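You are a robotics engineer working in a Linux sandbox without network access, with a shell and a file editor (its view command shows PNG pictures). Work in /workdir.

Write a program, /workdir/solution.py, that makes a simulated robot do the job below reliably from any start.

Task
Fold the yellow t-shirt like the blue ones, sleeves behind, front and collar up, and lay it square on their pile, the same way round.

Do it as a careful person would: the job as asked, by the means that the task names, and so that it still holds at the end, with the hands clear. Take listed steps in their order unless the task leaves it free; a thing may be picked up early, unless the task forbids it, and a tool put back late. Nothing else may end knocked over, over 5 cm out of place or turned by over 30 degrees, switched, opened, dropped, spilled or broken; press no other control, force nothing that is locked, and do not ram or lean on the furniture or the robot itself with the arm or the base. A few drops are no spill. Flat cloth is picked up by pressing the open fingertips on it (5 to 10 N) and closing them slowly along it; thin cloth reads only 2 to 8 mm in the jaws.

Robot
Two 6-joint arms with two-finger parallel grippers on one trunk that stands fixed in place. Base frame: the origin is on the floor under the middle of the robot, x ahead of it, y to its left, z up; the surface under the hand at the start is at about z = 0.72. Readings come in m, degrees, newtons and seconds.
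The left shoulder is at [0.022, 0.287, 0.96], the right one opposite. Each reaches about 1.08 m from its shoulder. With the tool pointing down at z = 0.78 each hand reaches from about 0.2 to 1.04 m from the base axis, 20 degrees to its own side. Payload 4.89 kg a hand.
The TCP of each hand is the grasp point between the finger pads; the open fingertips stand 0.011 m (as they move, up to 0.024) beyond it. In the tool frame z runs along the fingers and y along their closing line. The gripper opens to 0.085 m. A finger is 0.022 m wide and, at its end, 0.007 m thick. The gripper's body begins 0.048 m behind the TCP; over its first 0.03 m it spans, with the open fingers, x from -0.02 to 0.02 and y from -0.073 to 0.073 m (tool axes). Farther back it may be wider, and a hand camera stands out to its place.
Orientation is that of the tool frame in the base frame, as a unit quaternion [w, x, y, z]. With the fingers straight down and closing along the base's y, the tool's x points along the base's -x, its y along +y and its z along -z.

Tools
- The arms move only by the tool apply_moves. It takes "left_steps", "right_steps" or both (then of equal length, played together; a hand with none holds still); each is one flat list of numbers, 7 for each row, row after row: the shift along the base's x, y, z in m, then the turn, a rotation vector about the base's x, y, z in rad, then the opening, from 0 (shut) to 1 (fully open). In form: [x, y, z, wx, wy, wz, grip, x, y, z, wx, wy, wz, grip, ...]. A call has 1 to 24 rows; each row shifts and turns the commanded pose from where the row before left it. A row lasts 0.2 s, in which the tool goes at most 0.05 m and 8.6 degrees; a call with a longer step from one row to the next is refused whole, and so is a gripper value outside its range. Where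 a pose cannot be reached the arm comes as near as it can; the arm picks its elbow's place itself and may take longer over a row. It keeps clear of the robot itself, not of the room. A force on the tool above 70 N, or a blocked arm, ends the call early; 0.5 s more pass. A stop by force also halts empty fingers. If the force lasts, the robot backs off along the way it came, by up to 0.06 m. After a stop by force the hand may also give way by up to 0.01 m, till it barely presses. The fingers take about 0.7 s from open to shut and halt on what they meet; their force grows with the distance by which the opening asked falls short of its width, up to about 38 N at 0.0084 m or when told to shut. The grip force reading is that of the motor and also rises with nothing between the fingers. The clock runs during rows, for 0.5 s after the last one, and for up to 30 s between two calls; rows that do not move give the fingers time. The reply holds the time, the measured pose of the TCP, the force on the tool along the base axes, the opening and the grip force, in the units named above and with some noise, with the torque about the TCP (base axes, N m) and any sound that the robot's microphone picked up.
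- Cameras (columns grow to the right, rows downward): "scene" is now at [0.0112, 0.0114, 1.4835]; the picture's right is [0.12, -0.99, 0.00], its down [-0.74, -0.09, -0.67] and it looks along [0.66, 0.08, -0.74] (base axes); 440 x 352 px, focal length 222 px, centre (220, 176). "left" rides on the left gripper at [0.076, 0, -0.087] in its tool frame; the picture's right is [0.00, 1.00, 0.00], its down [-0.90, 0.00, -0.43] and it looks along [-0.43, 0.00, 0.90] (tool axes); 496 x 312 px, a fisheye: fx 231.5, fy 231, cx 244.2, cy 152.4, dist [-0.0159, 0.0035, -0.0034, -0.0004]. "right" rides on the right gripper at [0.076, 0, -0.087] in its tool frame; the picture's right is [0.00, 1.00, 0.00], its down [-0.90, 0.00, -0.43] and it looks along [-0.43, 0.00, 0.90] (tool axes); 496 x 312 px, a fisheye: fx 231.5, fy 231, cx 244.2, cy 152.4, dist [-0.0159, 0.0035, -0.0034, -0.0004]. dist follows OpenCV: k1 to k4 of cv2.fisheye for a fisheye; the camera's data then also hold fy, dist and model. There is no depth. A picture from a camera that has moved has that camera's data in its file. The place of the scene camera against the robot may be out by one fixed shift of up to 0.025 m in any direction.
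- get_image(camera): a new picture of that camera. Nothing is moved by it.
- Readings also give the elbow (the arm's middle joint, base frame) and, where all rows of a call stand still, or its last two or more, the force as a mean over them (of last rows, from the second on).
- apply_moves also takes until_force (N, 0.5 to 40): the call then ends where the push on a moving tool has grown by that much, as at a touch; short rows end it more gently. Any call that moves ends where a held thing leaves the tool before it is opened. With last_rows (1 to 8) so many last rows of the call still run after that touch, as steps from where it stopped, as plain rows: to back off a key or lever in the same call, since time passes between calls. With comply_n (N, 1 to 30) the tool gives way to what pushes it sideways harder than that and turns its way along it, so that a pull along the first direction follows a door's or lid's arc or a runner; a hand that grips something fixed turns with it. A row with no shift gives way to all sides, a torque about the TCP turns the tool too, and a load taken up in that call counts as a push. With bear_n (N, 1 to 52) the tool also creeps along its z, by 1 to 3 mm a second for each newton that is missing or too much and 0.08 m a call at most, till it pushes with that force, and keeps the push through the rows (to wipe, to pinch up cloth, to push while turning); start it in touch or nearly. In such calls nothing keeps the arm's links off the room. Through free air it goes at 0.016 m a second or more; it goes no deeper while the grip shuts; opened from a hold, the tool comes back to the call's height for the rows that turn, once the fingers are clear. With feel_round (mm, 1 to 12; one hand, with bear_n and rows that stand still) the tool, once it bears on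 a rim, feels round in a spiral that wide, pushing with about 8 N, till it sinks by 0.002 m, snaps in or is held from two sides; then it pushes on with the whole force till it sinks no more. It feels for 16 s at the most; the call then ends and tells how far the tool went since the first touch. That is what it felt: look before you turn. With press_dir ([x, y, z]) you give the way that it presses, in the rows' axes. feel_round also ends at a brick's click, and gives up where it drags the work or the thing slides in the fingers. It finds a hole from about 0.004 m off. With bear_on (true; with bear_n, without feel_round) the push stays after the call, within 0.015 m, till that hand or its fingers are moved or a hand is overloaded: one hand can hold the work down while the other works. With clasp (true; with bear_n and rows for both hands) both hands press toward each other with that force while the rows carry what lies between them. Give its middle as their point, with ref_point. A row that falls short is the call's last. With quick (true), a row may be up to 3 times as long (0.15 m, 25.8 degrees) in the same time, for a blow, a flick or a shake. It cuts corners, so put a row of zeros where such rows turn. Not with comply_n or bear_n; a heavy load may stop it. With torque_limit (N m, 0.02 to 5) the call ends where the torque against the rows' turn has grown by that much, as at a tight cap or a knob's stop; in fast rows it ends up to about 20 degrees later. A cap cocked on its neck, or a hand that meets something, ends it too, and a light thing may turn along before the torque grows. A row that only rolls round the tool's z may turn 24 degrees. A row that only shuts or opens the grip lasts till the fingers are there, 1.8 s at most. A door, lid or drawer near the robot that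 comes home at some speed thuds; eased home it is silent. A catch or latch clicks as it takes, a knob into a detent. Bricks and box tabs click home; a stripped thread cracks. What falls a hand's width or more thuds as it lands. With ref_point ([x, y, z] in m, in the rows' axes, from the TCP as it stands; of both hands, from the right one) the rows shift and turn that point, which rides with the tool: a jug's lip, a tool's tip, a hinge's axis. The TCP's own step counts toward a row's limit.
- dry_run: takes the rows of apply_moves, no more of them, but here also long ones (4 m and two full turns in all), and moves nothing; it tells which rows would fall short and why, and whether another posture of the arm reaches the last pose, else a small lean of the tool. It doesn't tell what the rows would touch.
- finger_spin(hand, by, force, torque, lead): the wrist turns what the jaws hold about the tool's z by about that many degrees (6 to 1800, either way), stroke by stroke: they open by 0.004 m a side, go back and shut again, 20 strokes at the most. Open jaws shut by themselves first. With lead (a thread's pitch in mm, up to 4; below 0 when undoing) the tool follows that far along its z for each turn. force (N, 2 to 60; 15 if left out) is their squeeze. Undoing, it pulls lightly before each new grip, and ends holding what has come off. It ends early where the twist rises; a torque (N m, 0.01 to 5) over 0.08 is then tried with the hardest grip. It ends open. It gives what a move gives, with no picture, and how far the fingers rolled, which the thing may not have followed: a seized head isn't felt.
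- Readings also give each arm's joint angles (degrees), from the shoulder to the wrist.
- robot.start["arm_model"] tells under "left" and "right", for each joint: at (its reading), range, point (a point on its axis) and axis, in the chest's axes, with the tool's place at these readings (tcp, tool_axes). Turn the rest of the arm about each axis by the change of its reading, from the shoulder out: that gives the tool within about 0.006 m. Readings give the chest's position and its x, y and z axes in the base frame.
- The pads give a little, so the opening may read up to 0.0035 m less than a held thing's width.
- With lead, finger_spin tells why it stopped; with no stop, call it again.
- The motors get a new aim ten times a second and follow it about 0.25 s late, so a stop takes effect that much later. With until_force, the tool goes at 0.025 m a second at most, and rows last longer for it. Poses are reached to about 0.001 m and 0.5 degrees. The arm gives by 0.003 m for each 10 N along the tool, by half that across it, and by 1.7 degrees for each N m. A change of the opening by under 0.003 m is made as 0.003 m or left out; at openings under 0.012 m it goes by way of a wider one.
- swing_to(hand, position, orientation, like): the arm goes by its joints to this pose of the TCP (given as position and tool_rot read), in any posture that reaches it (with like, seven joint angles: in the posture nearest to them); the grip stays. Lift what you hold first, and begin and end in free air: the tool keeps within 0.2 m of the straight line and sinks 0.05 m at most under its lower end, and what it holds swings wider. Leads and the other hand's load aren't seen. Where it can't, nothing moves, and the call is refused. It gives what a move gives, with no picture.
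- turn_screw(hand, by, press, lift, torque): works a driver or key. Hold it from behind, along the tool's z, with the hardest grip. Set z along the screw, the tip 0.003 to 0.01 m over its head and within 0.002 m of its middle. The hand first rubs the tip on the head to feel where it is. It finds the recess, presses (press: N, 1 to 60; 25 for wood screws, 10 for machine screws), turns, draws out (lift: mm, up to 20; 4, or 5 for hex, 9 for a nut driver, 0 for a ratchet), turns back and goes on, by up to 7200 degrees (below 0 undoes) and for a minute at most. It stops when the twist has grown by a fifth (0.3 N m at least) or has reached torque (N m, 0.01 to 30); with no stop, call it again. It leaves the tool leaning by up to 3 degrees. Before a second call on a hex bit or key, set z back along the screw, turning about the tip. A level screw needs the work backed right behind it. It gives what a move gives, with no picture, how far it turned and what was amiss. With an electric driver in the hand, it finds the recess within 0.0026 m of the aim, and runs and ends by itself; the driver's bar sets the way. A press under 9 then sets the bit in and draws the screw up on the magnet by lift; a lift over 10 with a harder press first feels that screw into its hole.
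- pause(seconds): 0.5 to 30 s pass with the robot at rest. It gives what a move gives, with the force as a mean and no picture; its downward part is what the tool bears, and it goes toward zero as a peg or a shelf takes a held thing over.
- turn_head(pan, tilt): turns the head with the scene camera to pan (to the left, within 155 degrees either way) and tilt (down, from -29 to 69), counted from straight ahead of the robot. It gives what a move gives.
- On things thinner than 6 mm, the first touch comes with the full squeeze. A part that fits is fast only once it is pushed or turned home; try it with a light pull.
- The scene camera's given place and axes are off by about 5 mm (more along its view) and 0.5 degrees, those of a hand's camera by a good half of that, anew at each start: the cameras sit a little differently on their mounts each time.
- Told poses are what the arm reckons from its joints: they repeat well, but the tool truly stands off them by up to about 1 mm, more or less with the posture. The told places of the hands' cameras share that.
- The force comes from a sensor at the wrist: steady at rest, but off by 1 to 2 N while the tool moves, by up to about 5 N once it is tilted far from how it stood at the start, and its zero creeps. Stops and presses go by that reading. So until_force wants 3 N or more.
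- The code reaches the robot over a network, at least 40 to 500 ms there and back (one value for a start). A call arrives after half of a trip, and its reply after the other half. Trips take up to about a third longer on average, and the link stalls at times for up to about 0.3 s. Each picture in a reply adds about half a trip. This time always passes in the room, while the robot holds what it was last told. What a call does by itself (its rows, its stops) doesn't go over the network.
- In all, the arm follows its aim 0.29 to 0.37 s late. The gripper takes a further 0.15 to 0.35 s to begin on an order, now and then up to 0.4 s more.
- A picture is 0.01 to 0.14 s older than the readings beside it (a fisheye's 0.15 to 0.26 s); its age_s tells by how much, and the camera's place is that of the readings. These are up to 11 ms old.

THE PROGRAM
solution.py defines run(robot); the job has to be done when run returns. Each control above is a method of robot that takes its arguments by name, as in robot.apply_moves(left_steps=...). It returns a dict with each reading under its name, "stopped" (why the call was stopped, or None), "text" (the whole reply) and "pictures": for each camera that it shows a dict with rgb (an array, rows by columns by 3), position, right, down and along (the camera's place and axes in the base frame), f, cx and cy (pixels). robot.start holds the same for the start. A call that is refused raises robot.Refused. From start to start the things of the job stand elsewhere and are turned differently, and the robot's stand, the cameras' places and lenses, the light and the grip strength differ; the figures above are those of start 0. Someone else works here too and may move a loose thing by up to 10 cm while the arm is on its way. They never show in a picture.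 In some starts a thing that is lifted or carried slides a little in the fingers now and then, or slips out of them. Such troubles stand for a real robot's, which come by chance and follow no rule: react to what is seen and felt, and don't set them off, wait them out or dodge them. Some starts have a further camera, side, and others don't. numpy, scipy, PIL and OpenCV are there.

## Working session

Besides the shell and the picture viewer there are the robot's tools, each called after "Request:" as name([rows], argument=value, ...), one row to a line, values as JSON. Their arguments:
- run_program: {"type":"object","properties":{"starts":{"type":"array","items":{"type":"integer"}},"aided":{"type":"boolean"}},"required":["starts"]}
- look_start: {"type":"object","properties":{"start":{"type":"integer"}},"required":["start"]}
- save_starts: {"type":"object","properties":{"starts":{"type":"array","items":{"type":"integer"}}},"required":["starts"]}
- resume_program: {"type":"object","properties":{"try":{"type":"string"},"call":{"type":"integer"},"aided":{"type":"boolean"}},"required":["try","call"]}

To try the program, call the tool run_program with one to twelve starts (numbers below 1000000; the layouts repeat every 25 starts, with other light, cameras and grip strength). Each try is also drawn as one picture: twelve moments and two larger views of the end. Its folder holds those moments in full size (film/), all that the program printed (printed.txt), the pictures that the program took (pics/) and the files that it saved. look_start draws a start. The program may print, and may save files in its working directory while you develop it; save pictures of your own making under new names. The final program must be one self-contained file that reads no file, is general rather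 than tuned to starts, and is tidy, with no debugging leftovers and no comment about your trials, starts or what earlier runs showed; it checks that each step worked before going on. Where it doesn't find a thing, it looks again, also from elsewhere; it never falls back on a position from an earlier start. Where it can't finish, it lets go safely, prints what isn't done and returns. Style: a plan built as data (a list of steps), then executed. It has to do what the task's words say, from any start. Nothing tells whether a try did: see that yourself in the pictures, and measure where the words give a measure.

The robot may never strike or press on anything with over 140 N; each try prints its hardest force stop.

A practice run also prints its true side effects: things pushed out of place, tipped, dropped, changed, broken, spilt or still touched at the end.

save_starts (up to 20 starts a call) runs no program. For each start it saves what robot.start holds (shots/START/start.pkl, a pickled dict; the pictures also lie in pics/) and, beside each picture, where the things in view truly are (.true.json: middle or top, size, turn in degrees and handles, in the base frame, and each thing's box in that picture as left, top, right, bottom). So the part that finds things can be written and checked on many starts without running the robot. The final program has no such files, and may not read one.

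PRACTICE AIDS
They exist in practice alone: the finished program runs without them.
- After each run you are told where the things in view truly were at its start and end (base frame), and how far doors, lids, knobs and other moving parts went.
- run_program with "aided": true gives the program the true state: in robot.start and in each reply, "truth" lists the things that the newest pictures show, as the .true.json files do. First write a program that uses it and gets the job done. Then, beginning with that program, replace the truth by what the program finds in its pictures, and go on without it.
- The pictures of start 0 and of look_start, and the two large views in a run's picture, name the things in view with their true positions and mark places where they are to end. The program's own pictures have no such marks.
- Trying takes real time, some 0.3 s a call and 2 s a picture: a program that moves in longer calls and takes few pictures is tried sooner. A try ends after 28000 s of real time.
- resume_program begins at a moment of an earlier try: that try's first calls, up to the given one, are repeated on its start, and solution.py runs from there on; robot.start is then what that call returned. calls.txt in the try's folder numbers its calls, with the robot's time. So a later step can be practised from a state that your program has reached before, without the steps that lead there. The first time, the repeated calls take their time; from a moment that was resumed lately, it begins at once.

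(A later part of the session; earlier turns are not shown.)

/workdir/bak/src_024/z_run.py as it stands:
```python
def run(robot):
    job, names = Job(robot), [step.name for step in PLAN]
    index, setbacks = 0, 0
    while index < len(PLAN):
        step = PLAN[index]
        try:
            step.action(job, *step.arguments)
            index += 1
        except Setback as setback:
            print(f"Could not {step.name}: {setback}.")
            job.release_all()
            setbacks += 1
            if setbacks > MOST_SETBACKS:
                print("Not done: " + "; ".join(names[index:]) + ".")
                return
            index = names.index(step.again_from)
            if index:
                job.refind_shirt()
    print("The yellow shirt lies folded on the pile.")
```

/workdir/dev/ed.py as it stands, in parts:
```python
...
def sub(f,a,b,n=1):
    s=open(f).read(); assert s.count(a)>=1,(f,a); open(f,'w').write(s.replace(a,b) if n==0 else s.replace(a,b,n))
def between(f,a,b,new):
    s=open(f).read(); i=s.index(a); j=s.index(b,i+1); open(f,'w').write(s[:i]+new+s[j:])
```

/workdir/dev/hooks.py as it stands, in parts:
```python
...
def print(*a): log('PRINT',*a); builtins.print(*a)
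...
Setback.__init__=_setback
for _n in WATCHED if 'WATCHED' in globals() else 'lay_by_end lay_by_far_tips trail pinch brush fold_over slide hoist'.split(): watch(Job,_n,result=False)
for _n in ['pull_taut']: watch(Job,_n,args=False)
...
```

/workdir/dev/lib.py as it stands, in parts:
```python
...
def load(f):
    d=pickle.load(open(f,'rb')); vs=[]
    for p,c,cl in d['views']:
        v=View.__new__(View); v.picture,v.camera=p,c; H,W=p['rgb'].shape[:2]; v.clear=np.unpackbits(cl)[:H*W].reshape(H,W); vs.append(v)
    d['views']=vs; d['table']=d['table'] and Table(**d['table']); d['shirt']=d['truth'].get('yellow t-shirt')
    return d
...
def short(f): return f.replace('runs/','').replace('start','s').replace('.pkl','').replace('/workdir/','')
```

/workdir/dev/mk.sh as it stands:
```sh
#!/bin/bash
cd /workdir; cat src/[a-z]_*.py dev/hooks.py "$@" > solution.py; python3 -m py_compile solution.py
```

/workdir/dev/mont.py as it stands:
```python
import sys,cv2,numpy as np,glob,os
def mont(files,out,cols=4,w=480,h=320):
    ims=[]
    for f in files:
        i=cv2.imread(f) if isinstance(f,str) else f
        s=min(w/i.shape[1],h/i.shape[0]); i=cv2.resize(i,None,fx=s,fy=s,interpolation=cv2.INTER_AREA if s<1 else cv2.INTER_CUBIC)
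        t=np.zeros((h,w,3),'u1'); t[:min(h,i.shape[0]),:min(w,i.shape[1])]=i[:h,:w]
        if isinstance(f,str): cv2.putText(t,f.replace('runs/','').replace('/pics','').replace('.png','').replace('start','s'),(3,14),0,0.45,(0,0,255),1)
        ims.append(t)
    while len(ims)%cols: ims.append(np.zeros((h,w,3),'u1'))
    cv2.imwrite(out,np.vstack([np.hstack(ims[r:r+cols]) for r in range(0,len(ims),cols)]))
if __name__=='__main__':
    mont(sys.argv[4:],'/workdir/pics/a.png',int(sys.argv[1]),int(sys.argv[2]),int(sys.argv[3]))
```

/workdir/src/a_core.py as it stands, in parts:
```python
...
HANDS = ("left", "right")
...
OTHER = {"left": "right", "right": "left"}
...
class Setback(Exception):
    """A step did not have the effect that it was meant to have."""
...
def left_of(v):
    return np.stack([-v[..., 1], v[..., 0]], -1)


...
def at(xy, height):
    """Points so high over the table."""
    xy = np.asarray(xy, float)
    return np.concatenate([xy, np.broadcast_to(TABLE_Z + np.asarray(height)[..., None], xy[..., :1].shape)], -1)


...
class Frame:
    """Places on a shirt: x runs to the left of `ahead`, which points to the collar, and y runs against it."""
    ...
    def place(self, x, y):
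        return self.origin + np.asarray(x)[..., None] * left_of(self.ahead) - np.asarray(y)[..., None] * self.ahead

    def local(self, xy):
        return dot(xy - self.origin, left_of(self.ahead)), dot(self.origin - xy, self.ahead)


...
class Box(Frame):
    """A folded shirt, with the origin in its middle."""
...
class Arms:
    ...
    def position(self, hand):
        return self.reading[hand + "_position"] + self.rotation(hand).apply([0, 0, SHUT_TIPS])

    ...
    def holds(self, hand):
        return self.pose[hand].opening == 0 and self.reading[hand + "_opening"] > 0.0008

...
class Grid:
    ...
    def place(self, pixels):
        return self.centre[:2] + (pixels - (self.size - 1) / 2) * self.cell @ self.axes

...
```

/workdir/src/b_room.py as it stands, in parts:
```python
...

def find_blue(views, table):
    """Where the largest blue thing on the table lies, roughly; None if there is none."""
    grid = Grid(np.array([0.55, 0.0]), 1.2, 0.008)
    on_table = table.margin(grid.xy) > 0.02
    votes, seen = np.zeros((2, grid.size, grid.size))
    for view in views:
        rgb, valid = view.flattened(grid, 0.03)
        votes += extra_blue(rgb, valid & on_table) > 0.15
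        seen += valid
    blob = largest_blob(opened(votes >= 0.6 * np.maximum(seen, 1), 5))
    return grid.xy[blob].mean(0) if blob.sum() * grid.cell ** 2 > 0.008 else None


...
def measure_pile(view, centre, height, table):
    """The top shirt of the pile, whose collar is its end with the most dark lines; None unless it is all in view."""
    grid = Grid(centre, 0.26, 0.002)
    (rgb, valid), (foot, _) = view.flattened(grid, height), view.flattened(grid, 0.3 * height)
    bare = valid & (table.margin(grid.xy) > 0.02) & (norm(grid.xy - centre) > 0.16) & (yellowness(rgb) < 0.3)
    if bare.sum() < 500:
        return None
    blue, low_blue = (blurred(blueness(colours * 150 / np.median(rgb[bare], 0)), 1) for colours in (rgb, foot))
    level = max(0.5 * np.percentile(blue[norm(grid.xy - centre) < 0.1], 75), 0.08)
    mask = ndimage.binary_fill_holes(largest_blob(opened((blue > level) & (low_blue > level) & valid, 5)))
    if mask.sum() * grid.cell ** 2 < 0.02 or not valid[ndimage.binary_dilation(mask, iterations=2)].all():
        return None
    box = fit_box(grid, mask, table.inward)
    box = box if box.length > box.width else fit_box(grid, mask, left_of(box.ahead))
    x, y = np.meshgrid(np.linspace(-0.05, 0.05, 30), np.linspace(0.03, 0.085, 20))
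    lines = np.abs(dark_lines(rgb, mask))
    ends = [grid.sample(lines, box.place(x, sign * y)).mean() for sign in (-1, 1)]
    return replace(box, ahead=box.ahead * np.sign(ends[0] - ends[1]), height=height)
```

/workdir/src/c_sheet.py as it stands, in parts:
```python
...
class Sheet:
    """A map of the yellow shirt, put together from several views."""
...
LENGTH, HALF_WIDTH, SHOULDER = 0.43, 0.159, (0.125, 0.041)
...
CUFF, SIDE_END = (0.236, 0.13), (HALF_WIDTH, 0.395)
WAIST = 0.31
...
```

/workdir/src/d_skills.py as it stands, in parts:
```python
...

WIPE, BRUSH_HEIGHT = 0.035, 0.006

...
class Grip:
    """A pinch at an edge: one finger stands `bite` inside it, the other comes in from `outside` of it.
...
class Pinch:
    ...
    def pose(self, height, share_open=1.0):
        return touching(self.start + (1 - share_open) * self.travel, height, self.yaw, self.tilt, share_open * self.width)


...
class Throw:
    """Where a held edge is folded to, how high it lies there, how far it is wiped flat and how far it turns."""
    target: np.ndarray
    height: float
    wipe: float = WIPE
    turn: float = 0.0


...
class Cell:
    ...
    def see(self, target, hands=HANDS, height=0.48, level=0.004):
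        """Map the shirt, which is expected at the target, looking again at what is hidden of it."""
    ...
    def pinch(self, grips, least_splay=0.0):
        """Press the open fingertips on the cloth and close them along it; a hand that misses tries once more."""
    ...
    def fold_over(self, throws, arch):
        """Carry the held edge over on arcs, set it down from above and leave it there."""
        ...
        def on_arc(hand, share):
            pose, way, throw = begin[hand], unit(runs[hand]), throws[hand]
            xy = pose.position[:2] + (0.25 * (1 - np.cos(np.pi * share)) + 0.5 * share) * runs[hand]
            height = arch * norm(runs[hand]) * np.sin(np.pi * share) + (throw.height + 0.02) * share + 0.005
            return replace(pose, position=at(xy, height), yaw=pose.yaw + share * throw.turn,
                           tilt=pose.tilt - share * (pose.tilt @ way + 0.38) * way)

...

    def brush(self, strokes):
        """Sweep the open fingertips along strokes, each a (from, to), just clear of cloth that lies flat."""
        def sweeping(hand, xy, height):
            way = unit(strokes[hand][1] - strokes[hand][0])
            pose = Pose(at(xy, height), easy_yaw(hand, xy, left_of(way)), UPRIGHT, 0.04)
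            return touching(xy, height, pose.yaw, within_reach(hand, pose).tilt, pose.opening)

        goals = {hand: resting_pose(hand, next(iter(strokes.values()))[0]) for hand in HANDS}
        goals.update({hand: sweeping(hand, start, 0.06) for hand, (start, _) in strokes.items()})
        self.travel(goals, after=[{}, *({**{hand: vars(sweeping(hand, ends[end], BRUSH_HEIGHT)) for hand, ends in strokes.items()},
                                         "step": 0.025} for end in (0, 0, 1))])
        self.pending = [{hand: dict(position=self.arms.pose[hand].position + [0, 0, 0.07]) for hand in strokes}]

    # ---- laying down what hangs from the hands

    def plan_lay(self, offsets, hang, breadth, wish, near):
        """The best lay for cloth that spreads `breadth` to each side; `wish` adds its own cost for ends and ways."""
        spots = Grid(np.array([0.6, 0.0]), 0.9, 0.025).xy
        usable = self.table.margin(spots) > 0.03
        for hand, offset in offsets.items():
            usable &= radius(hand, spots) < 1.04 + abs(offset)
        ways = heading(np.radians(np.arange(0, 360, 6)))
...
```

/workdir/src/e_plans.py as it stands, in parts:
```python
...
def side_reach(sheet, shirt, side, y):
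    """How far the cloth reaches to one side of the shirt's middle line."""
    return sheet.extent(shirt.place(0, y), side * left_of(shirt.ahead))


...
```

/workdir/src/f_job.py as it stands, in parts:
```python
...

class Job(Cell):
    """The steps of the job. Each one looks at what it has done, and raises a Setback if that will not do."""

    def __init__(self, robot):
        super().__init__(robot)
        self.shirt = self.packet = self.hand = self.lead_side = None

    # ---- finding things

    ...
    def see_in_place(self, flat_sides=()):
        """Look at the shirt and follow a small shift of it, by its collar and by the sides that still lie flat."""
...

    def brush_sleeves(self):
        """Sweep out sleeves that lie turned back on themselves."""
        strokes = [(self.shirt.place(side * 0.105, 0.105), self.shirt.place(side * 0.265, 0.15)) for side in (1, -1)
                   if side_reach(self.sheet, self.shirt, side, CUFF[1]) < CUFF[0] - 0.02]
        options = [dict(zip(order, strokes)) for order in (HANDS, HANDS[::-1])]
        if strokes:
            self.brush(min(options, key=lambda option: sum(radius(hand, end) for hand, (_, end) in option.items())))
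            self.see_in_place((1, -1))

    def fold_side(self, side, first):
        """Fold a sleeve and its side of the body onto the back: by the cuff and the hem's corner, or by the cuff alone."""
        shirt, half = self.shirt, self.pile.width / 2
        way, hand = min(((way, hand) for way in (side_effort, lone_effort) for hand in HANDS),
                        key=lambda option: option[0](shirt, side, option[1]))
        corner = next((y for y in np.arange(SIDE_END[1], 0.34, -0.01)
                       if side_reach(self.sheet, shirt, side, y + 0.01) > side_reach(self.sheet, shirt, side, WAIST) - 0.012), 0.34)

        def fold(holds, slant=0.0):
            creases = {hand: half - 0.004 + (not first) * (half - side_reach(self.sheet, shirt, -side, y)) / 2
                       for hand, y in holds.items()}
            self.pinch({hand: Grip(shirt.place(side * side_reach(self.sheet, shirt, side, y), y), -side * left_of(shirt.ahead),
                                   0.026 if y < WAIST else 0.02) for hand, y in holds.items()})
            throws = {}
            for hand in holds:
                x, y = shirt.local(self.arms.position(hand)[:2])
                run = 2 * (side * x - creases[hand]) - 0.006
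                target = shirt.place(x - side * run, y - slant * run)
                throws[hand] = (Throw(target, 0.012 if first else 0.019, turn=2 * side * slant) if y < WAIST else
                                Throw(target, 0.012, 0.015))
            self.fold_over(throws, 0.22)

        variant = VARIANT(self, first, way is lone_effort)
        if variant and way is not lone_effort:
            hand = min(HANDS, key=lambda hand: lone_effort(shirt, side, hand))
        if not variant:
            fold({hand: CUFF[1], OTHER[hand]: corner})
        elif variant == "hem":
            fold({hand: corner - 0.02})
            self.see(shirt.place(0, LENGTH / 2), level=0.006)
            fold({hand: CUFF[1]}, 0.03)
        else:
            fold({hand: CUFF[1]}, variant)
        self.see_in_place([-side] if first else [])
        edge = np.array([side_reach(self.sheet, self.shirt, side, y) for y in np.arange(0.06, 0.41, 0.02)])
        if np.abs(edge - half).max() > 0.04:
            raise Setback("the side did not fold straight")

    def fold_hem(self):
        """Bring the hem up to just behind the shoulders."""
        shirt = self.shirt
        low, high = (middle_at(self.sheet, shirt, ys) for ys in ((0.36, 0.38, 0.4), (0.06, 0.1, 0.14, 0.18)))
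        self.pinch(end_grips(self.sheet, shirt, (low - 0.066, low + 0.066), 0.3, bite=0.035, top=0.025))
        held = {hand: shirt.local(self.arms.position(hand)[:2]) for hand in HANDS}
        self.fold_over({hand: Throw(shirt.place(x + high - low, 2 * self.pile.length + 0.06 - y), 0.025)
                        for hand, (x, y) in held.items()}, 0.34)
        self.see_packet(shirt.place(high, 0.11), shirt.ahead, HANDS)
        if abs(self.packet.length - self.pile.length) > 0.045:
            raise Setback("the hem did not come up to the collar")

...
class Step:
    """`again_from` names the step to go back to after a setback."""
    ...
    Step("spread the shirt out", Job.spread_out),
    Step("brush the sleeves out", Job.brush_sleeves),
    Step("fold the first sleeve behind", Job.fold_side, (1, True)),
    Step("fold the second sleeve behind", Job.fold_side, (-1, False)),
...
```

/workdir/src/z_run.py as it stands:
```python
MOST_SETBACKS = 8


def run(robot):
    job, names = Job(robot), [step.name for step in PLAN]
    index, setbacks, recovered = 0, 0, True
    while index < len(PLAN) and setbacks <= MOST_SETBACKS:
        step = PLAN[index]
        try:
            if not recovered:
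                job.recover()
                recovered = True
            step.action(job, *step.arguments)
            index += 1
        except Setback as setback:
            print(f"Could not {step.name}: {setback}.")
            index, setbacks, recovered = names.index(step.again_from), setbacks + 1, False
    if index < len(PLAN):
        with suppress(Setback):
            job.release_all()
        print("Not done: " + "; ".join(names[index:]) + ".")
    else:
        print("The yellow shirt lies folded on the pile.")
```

View /workdir/pics/a.png

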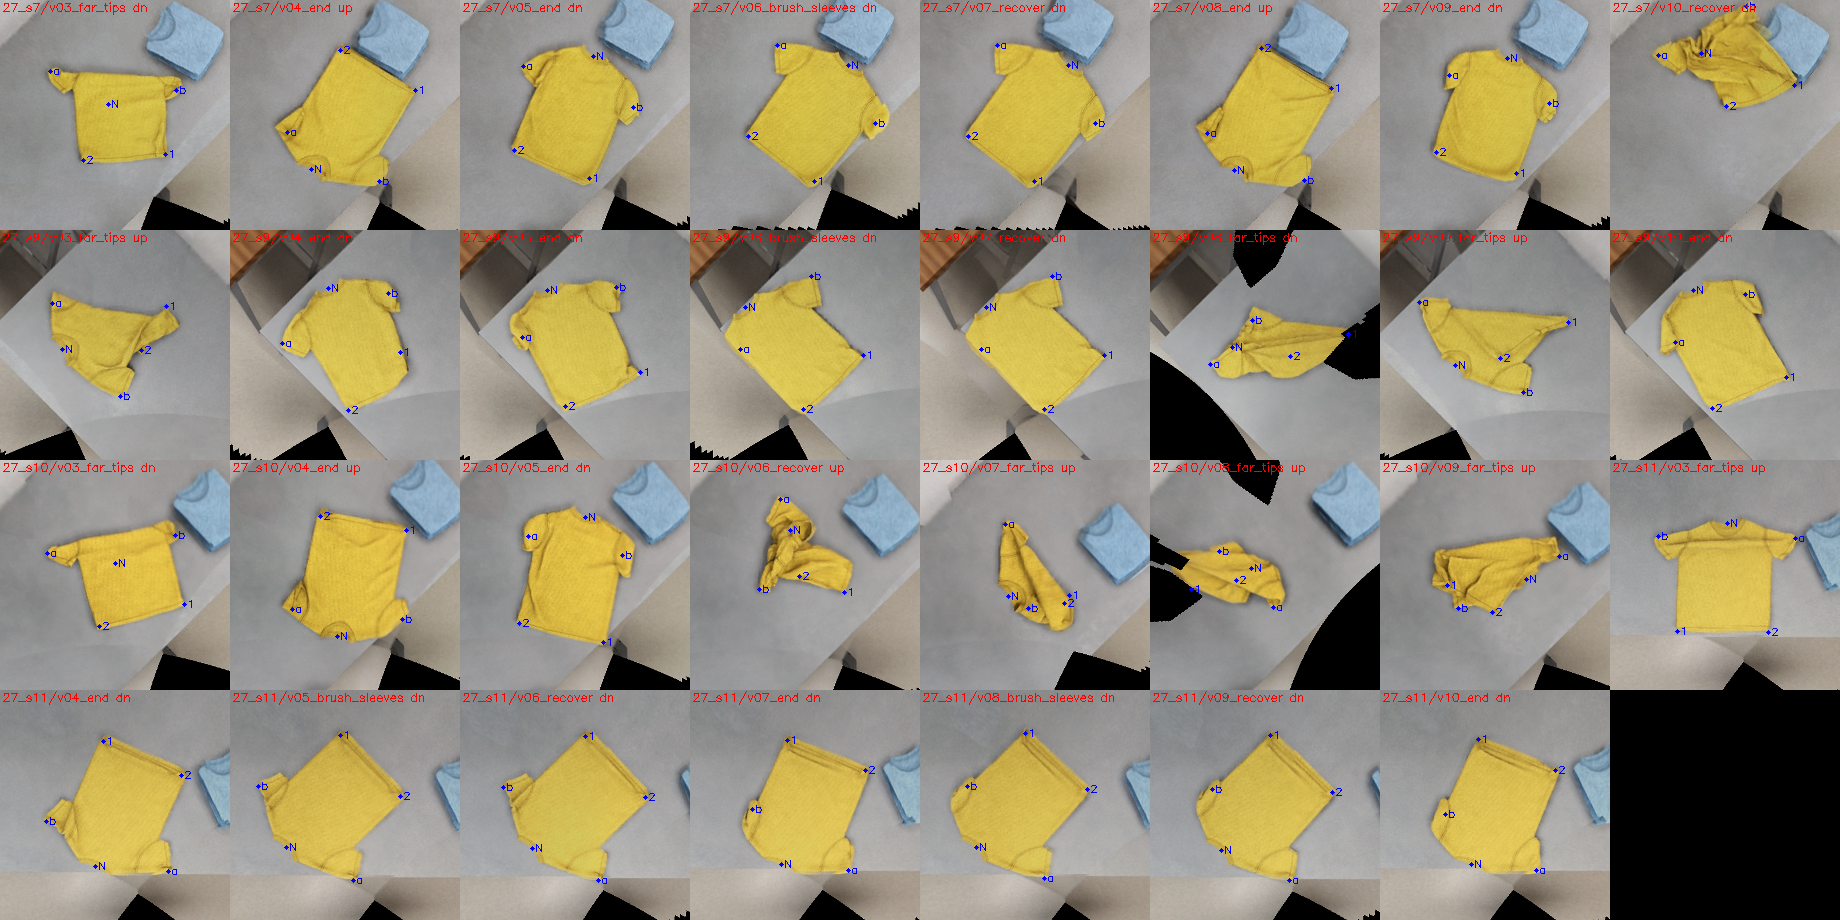

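```bash
cd /workdir && cat dev/ed.py dev/mock.py dev/lib.py; ls shots | head -40; grep -h "^< find_table\|^PILE" runs/02*_start12/log.txt runs/02*_start16/log.txt | head
```

```text
A,B,C,D,E,F,Z=['/workdir/src/'+n for n in ('a_core.py','b_room.py','c_sheet.py','d_skills.py','e_plans.py','f_job.py','z_run.py')]
def sub(f,a,b,n=1):
    s=open(f).read(); assert s.count(a)>=1,(f,a); open(f,'w').write(s.replace(a,b) if n==0 else s.replace(a,b,n))
def between(f,a,b,new):
    s=open(f).read(); i=s.index(a); j=s.index(b,i+1); open(f,'w').write(s[:i]+new+s[j:])
import sys,pickle,time,os,json
exec(open('/workdir/solution.py').read())
L=pickle.load(open('/workdir/dev/layouts.pkl','rb'))
L[9]=dict(table=vars(Table(heading(np.radians(-45)),.48,1.225,-.8,.6)),pile=np.array([.148,-.877]),ahead=heading(np.radians(-59)))
L[7]=dict(table=vars(Table(heading(np.radians(45)),.433,1.18,-.84,.557)),pile=np.array([.9,.14]),ahead=heading(np.radians(25)))
L[10]=dict(table=vars(Table(heading(np.radians(45)),.48,1.23,-.65,.75)),pile=np.array([.88,.11]),ahead=heading(np.radians(65)))
L[12]['table'].update(right=-.65,left=.75)
HALF=np.array([(0,.012),(.025,.009),(.046,0),(.137,.045),(.248,.108),(.203,.188),(.162,.176),(.159,.43),(0,.43)])
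TEE=np.vstack([HALF,(HALF*[-1,1])[::-1]])
def texture(poly,up,seams,col=(215,185,50)):
    px=lambda p:np.round((np.asarray(p)+[.4,.1])*1000).astype(np.int32)
    m=np.zeros((800,800),'u1'); cv2.fillPoly(m,[px(poly)],1); t=np.zeros((800,800,3),'u1'); t[:]=col
    for k,s in {**YOKE,**TAIL}.items():
        n=k if isinstance(k,str) else k[0]
        if s.kind=='seam' and n in seams and (up or n!='front neck'): cv2.polylines(t,[px(s.points)],False,tuple(int(c*.7) for c in col),3)
    return t,m
ALL=('back neck','front neck','armhole','stitch')
rect=lambda w,a,b:[(-w,a),(w,a),(w,b),(-w,b)]
class Mock:
    class Refused(Exception): pass
    def __init__(s,n):
        s.start=pickle.load(open(f'/workdir/shots/{n}/start.pkl','rb')); d=L[n]
        s.table=Table(**d['table']); s.pile=Frame(d['pile']+.11*d['ahead'],d['ahead']); s.ptex=texture(rect(.09,0,.215),1,ALL[:2],(120,160,200))
        s.r={k:v for k,v in s.start.items() if k!='pictures'}; s.r['text']=''
        c=np.array(json.load(open(f'/workdir/shots/{n}/pics/000_scene.true.json'))['things'][0]['centre'][:2])
        s.set(Frame(c,heading(1.)),rect(.08,-.09,.1),0,()); s.held={h:False for h in HANDS}
    def set(s,frame,poly,up,seams,z=0.724): s.frame,s.poly,s.up,s.seams,s.z=frame,np.array(poly),up,seams,z; s.tex=texture(poly,up,seams)
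    def R(s,h): w,x,y,z=s.r[h+'_tool_rot']; return Rotation.from_quat([x,y,z,w])
    def rep(s): return dict(s.r)
    def apply_moves(s,left_steps=None,right_steps=None,quick=False,until_force=None,bear_n=None,**kw):
        s.r['stopped']=None; steps={h:np.array(v).reshape(-1,7) for h,v in (('left',left_steps),('right',right_steps)) if v}
        assert len({len(v) for v in steps.values()})==1 and len(next(iter(steps.values())))<=24
        for i in range(len(next(iter(steps.values())))):
            for h,rows in steps.items():
                r=rows[i]; assert norm(r[:3])<=(.15 if quick else .05) and np.degrees(norm(r[3:6]))<=(25.8 if quick else 8.6) and 0<=r[6]<=1
                p=np.array(s.r[h+'_position'])+r[:3]; R=Rotation.from_rotvec(r[3:6])*s.R(h); x,y,z,w=R.as_quat(); ax=R.apply([0,0,1]); tip=p+SHUT_TIPS*ax
                st=strain(h,tip,unit(ax[:2])*np.arccos(min(1,-ax[2])))
                if st>0.02: builtins.print('  REACH',s.r['t'],h,p,st)
                if tip[2]<0.705: builtins.print('  LOW',s.r['t'],h,tip)
                if radius(h,p)<0.33: builtins.print('  NEAR',s.r['t'],h,tip)
                rel=wrap(bearing(-R.apply([1,0,0])[:2])-bearing(outward(h,p))-SIDE[h]*0.2)
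                if abs(rel)>2.9: builtins.print('  J6',s.r['t'],h,rel)
                s.r[h+'_position']=list(p); s.r[h+'_tool_rot']=[w,x,y,z]; s.r[h+'_opening']=max(r[6]*.085,.003)
                if until_force and r[2]<-.003 and tip[2]<0.724: s.r['stopped']='touch'
            ax={h:s.R(h).apply([0,0,1]) for h in HANDS}
            g=arm_gap({h:s.r[h+'_position']+SHUT_TIPS*ax[h] for h in HANDS},{h:unit(ax[h][:2])*np.arccos(min(1,-ax[h][2])) for h in HANDS})
            if g<0.003: builtins.print('  GAP',round(s.r['t'],1),round(float(g),3),[x.name for x in traceback.extract_stack()[-8:-4]])
            s.r['t']+=0.2*(4 if until_force else 1)
        s.r['t']+=0.7; return s.rep()
    def turn_head(s,**kw): return s.rep()
    def pause(s,seconds): return s.rep()
    def get_image(s,camera):
        p=dict(s.start['pictures'][camera]); s.r['t']+=.3
        if camera in HANDS:
            R=s.R(camera); p.update(position=np.array(s.r[camera+'_position'])+R.apply([.076,0,-.087]),right=R.apply([0,1,0]),down=R.apply([-.9036,0,-.4283]),along=R.apply([-.4283,0,.9036]))
        H,W=p['rgb'].shape[:2]; d=rays(p,*np.meshgrid(np.arange(W)*1.,np.arange(H)*1.))
        on=lambda z:np.asarray(p['position'])[:2]+d[...,:2]*((z-p['position'][2])/np.minimum(d[...,2],-1e-3))[...,None]
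        rgb=np.where((s.table.margin(on(.72))>0)[...,None],(150,150,152),(110,100,85)).astype('u1')
        for fr,(t,m),z in ((s.pile,s.ptex,.762),(s.frame,s.tex,s.z)):
            x,y=fr.local(on(z)); u,v=((x+.4)*1000).astype('f4'),((y+.1)*1000).astype('f4')
            rgb=np.where(cv2.remap(m,u,v,cv2.INTER_NEAREST)[...,None]>0,cv2.remap(cv2.GaussianBlur(t,(0,0),1),u,v,cv2.INTER_LINEAR),rgb)
        p['rgb']=rgb
        return dict(s.rep(),pictures={camera:p})
def caller(): return [x.name for x in traceback.extract_stack()]
_ld=Job.lay_down
def wrapped(self,lay,low=0.012):
    _ld(self,lay,low); c=caller(); m=SPY[0]._r
    if 'trail' in c: m.set(Frame(lay.end,lay.way),rect(.06,-.03,.44),0,())
    elif 'turn_over' in c: m.set(Frame(lay.end-.195*lay.way,-lay.way),rect(.093,0,.228),1,ALL[:2],.73)
    elif 'lay_by_end' in c: m.set(Frame(lay.end+.07*lay.way,lay.way) if lay.hang<.38 else Frame(lay.end-.4*lay.way,-lay.way),np.clip(TEE,[-.2,-1],1),int(not m.up),ALL)
    else:
        a=heading(bearing(lay.way)+RNG.choice([0.5,-.5,2.6,3.7])); m.set(Frame(lay.end-.14*lay.way+.16*a,a),np.clip(TEE,-1,[1,.3]),RNG.integers(2),ALL)
Job.lay_down=wrapped
_fo=Job.fold_over
def wrapped(self,targets,*a,**k):
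    m=SPY[0]._r; x=m.frame.local(self.arms.pose[list(targets)[0]].position[:2])[0]; _fo(self,targets,*a,**k)
    if 'fold_hem' in caller(): m.set(m.frame,rect(.09,0,.21),0,(),.73)
    else:
        p=m.poly.copy(); sg=np.sign(x); p[:,0]=sg*np.minimum(p[:,0]*sg,.088); m.set(m.frame,p,0,ALL)
Job.fold_over=wrapped
_sl=Job.slide
def wrapped(self,hand,spot,stops):
    _sl(self,hand,spot,stops); m=SPY[0]._r; x,y=m.frame.local(spot); end,turn=stops[-1]; f=Frame(end,heading(bearing(m.frame.ahead)+turn)); m.frame=Frame(f.place(-x,-y),f.ahead)
Job.slide=wrapped
_dr=PLAN[-2].action
def wrapped(job): _dr(job); m=SPY[0]._r; m.frame=m.pile; m.z=.772
PLAN[-2].action=wrapped
os.makedirs('/tmp/mock',exist_ok=True)
for n in map(int,sys.argv[1:]):
    os.makedirs(f'/tmp/mock/{n}',exist_ok=True); os.chdir(f'/tmp/mock/{n}'); os.system('rm -f *'); SAVED[0]=0; RNG=np.random.default_rng(n)
    m=Mock(n); builtins.print('== start',n); t=time.process_time(); run(m); builtins.print('cpu',round(time.process_time()-t))
import glob,pickle,sys,os
exec(''.join(open(f).read() for f in sorted(glob.glob('/workdir/src/[a-y]_*.py'))))
sys.path.insert(0,'/workdir/dev')
from mont import mont
np.set_printoptions(precision=3, suppress=True, linewidth=200)
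def load(f):
    d=pickle.load(open(f,'rb')); vs=[]
    for p,c,cl in d['views']:
        v=View.__new__(View); v.picture,v.camera=p,c; H,W=p['rgb'].shape[:2]; v.clear=np.unpackbits(cl)[:H*W].reshape(H,W); vs.append(v)
    d['views']=vs; d['table']=d['table'] and Table(**d['table']); d['shirt']=d['truth'].get('yellow t-shirt')
    return d
def bgr(rgb): return np.ascontiguousarray(np.clip(rgb,0,255).astype('u1')[...,::-1])
def label(im,t,y=14): cv2.putText(im,t,(3,y),0,0.5,(0,0,255),1); return im
def short(f): return f.replace('runs/','').replace('start','s').replace('.pkl','').replace('/workdir/','')
0
1
10
11
12
13
14
15
16
17
18
19
2
20
21
22
23
24
3
4
5
6
7
8
9grep: runs/02*_start12/log.txt: No such file or directory
grep: runs/02*_start16/log.txt: No such file or directory
```

```bash
cd /workdir && python3 - <<'E'
import pickle,numpy as np,json
L=pickle.load(open('dev/layouts.pkl','rb'))
for n in sorted(L):
    d=L[n]; t=d['table']; c=json.load(open(f'shots/{n}/pics/000_scene.true.json'))['things'][0]['centre'][:2]
    print(n,'table %.0f near %.2f far %.2f r %.2f l %.2f'%(np.degrees(np.arctan2(t['inward'][1],t['inward'][0])),t['near'],t['far'],t['right'],t['left']),'pile',np.round(d['pile'],2),'%.0f'%np.degrees(np.arctan2(d['ahead'][1],d['ahead'][0])),'heap',np.round(c,2))
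E
ls -d runs/*start12 runs/*start16
```

```text
0 table 1 near 0.48 far 1.26 r -0.76 l 0.65 pile [ 0.78 -0.36] -21 heap [ 0.67 -0.04]
1 table -0 near 0.43 far 1.21 r -0.71 l 0.71 pile [ 0.64 -0.36] -25 heap [0.61 0.04]
2 table 1 near 0.39 far 1.14 r -0.86 l 0.54 pile [ 0.6  -0.46] -15 heap [ 0.61 -0.13]
3 table 1 near 0.58 far 1.37 r -0.75 l 0.65 pile [ 0.87 -0.35] 31 heap [ 0.8  -0.09]
4 table 0 near 0.48 far 1.23 r -0.90 l 0.49 pile [ 0.69 -0.48] 2 heap [ 0.74 -0.18]
5 table 0 near 0.48 far 1.26 r -0.90 l 0.51 pile [ 0.78 -0.52] 26 heap [ 0.74 -0.14]
6 table -0 near 0.53 far 1.29 r -0.90 l 0.51 pile [ 0.75 -0.49] -18 heap [ 0.75 -0.18]
8 table -0 near 0.53 far 1.28 r -0.70 l 0.70 pile [ 0.79 -0.3 ] 26 heap [ 0.72 -0.01]
11 table 0 near 0.58 far 1.34 r -0.65 l 0.76 pile [ 0.88 -0.23] 24 heap [0.74 0.07]
12 table 45 near 0.48 far 1.23 r -0.57 l 0.53 pile [0.76 0.3 ] 29 heap [0.49 0.45]
13 table -0 near 0.43 far 1.21 r -0.91 l 0.50 pile [ 0.72 -0.64] 30 heap [ 0.69 -0.15]
14 table 0 near 0.48 far 1.25 r -0.86 l 0.54 pile [ 0.74 -0.45] 22 heap [ 0.74 -0.15]
15 table 0 near 0.48 far 1.25 r -0.85 l 0.58 pile [ 0.67 -0.57] 10 heap [ 0.64 -0.09]
17 table 0 near 0.53 far 1.29 r -0.90 l 0.50 pile [ 0.83 -0.51] 15 heap [ 0.77 -0.25]
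18 table 0 near 0.48 far 1.26 r -0.90 l 0.51 pile [ 0.72 -0.54] 15 heap [ 0.74 -0.2 ]
19 table 0 near 0.48 far 1.25 r -0.95 l 0.46 pile [ 0.7  -0.58] -24 heap [ 0.73 -0.19]
20 table -0 near 0.53 far 1.32 r -0.95 l 0.65 pile [ 0.79 -0.62] -13 heap [ 0.79 -0.22]
21 table 0 near 0.58 far 1.35 r -0.96 l 0.45 pile [ 0.8  -0.66] -23 heap [ 0.85 -0.23]
22 table 0 near 0.53 far 1.31 r -0.80 l 0.61 pile [ 0.84 -0.46] 12 heap [ 0.71 -0.09]
23 table 1 near 0.53 far 1.30 r -0.95 l 0.45 pile [ 0.74 -0.58] 25 heap [ 0.77 -0.22]
24 table -0 near 0.53 far 1.29 r -0.85 l 0.55 pile [ 0.73 -0.46] 16 heap [ 0.8  -0.11]
runs/008_start12
runs/009_start12ls: cannot access 'runs/*start16': No such file or directory
```

```bash
cd /workdir && cat > dev/t_edge.py <<'E'
exec(open('/workdir/dev/lib.py').read())
for f in sys.argv[1:]:
    d=load(f); sh=Sheet(d['views'],d['centre'],d['table'],d['level']); s=d['state']['shirt']; s=Frame(np.array(s['origin']),np.array(s['ahead']))
    print(short(f)); 
    for side in (1,-1): print('  ',side,np.array([round(1000*side_reach(sh,s,side,y)) for y in np.arange(0.04,0.43,0.03)]))
E
python3 dev/t_edge.py runs/027_start2/v{08,09}_* runs/027_start1[57]/v0[56]*; grep -A12 "> .*fold_side 1" runs/027_start2/log.txt | cut -c1-220
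```

```text
027_s2/v08_fold_side
   1 [127 166 198 227 216 184 116 106  96  93  93  89  85  84]
   -1 [127 187 227 240 221 201 157 156 155 156 157 157 153 140]
027_s2/v09_fold_side
   1 [84 90 96 97 99 99 98 96 94 93 93 91 85 84]
   -1 [127 187 227 240 220 201 157 156 155 157 157 157 153 140]
027_s15/v05_fold_side
   1 [54 58 60 62 67 69 73 75 78 80 82 86 88 89]
   -1 [126 182 238 236 221 203 163 163 163 160 160 160 160 160]
027_s15/v06_fold_side
   1 [77 79 79 79 81 83 83 83 85 85 85 83 83 81]
   -1 [96 92 90 88 86 88 90 90 91 92 92 91 90 89]
027_s17/v05_fold_side
   1 [80 87 88 89 88 88 89 88 87 90 91 92 90 89]
   -1 [126 181 234 236 211 194 155 154 153 153 151 151 150 151]
027_s17/v06_fold_side
   1 [87 94 94 93 92 91 91 90 89 91 92 92 91 88]
   -1 [89 88 88 87 86 88 87 88 90 89 90 90 89 88]
> [60 130s] fold_side 1 True 
VARIANT hem
> [60 130s] pinch {right:Grip(edge=[ 0.774 -0.144] inward=[0.125 0.992] bite=0.020 rake=0.070 top=0.015 outside=0.012 turn=0.000 force=4.500)} 
  61 132.7 fold/pinch/squeeze/travel/travel l[0.539 0.435 1.085] F[ 0.1  0.2 -0.3] o85.2 r[ 0.774 -0.142  0.76 ] F[-0.7 -0.6  0.5] o32.4 
  62 134.3 fold_side/fold/pinch/squeeze r[ 0.774 -0.142  0.744] F[-0.2 -0.2  1.9] o32.4 stopped in row 2 (right hand): the force on the tool changed by as much as was asked; the 
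  63 136.1 fold_side/fold/pinch/squeeze r[ 0.777 -0.126  0.746] F[-0.5 -2.8  8. ] o2.4 
> [63 136s] fold_over {right:Throw(target=[ 0.79  -0.024] height=0.012 wipe=0.015 turn=0.000)} 0.220 
  64 138.3 fold_side/fold/fold_over r[ 0.791 -0.014  0.751] F[-0.8 -0.1  1.2] o2.4 
  65 141.3 fold_side/see/look/travel/travel l[0.728 0.163 1.103] F[0.  0.4 0. ] o85.2 r[ 0.739 -0.089  1.104] F[ 0.1 -0.1  0. ] o84.7 
  66 pic left
  67 pic right
SAVE 8 fold_side call 67 {'top_z': 0.747, 'own_corners': [[0.852, 0.156, 0.726], [0.82, -0.014, 0.727], [0.525, -0.177, 0.733], [0.567, 0.283, 0.727]], 'lies_open': 0.86, 'neck': [0.434, 0.057, 0.729]}
  area 0.126 hidden 0
```

```bash
cd /workdir && rm -rf bak/src_027 && cp -r src bak/src_027 && python3 - <<'E'
exec(open('dev/ed.py').read())
# --- no brush
between(F,"    def brush_sleeves(self):","    def fold_side(self","")
sub(F,'    Step("brush the sleeves out", Job.brush_sleeves),\n',"")
between(D,"    def brush(self, strokes):","    # ---- laying down what hangs","")
sub(D,"WIPE, BRUSH_HEIGHT = 0.035, 0.006","WIPE = 0.035")
sub('dev/hooks.py',"pinch brush fold_over","pinch draw_off_pile fold_over")
# --- side folds
between(F,"    def fold_side(self","    def fold_hem(self)",'''    def fold_side(self, side, first):
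        """Fold a sleeve and its side of the body onto the back, by the cuff and the hem's corner: at once, or in turn."""
        shirt, half = self.shirt, FOLDED_WIDTH * self.pile.width / 2
        way, hand = min(((way, hand) for way in (side_effort, lone_effort) for hand in HANDS),
                        key=lambda option: option[0](shirt, side, option[1]))
        corner = next((y for y in np.arange(SIDE_END[1], 0.34, -0.01)
                       if side_reach(self.sheet, shirt, side, y + 0.01) > side_reach(self.sheet, shirt, side, WAIST) - 0.012), 0.34)

        def fold(holds, spring=0.0):
            creases = {hand: half - 0.006 - spring + (not first) * (half - side_reach(self.sheet, shirt, -side, y)) / 2
                       for hand, y in holds.items()}
            self.pinch({hand: Grip(shirt.place(side * side_reach(self.sheet, shirt, side, y), y), -side * left_of(shirt.ahead),
                                   0.026 if y < WAIST else 0.02) for hand, y in holds.items()})
            throws = {}
            for hand in holds:
                x, y = shirt.local(self.arms.position(hand)[:2])
                target = shirt.place(side * (2 * creases[hand] + 0.006) - x, y)
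                throws[hand] = Throw(target, 0.012 if first else 0.019) if y < WAIST else Throw(target, 0.012, 0.015)
            self.fold_over(throws, 0.22)

        if way is side_effort:
            fold({hand: CUFF[1], OTHER[hand]: corner})
        else:
            fold({hand: corner - 0.02}, 0.002)
            self.see(shirt.place(0, LENGTH / 2), level=0.006)
            fold({hand: CUFF[1]}, 0.008)
        self.see_in_place([-side] if first else [])
        edge = np.array([side_reach(self.sheet, self.shirt, side, y) for y in np.arange(0.06, 0.41, 0.02)])
        if np.abs(edge - half).max() > 0.035:
            raise Setback("the side did not fold straight")

''')
sub(F,"2 * self.pile.length + 0.06 - y","2 * self.pile.length + 0.02 - y")
sub(F,"class Job(Cell):",'''FOLDED_WIDTH = 0.935


class Job(Cell):''')
sub(D,'''how high it lies there, how far it is wiped flat and how far it turns."""''','''how high it lies there and how far it is wiped flat."""''')
sub(D,"    wipe: float = WIPE\n    turn: float = 0.0\n","    wipe: float = WIPE\n")
sub(D,"position=at(xy, height), yaw=pose.yaw + share * throw.turn,\n                           tilt=pose.tilt - share","position=at(xy, height), tilt=pose.tilt - share")
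# --- the pile's outer size
sub(B,'''    return replace(box, ahead=box.ahead * np.sign(ends[0] - ends[1]), height=height)''','''    ahead = box.ahead * np.sign(ends[0] - ends[1])
    return Box(box.origin + COLLAR_OVERHANG / 2 * ahead, ahead, box.width + ROUNDING,
               box.length + COLLAR_OVERHANG + ROUNDING / 4, height)''')
sub(B,"def find_blue(","# What a folded shirt has beyond the straight edges of its top: its rounded sides and the points of its collar.\nROUNDING, COLLAR_OVERHANG = 0.008, 0.013\n\n\ndef find_blue(")
E
grep -n "pile\.\(width\|length\|origin\)" src/*.py
```

```text
src/e_plans.py:81:    tests = {"its size is off": max(abs(packet.width - pile.width - 0.008), abs(packet.length - pile.length - 0.008)) > 0.023,
src/e_plans.py:98:    goal = replace(packet, origin=cell.pile.origin, ahead=cell.pile.ahead)
src/f_job.py:179:        shirt, half = self.shirt, FOLDED_WIDTH * self.pile.width / 2
src/f_job.py:214:        self.fold_over({hand: Throw(shirt.place(x + high - low, 2 * self.pile.length + 0.02 - y), 0.025)
src/f_job.py:217:        if abs(self.packet.length - self.pile.length) > 0.045:
src/f_job.py:226:        packet, hand = self.packet, self.best_hand(self.pile.origin)
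src/f_job.py:254:        views = self.look(self.pile.origin, [self.best_hand(self.pile.origin)], 0.38)
src/f_job.py:255:        if views and (pile := measure_pile(views[0], self.pile.origin, self.pile.height, self.table)):
src/f_job.py:263:        self.hand = hand = self.best_hand(self.pile.origin)
src/f_job.py:296:        self.see_packet(pile.origin, pile.ahead, [self.hand], pile.height)
src/f_job.py:300:        if np.abs(np.transpose(offsets) - corners * [pile.width, pile.length]).max() > 0.028:
```

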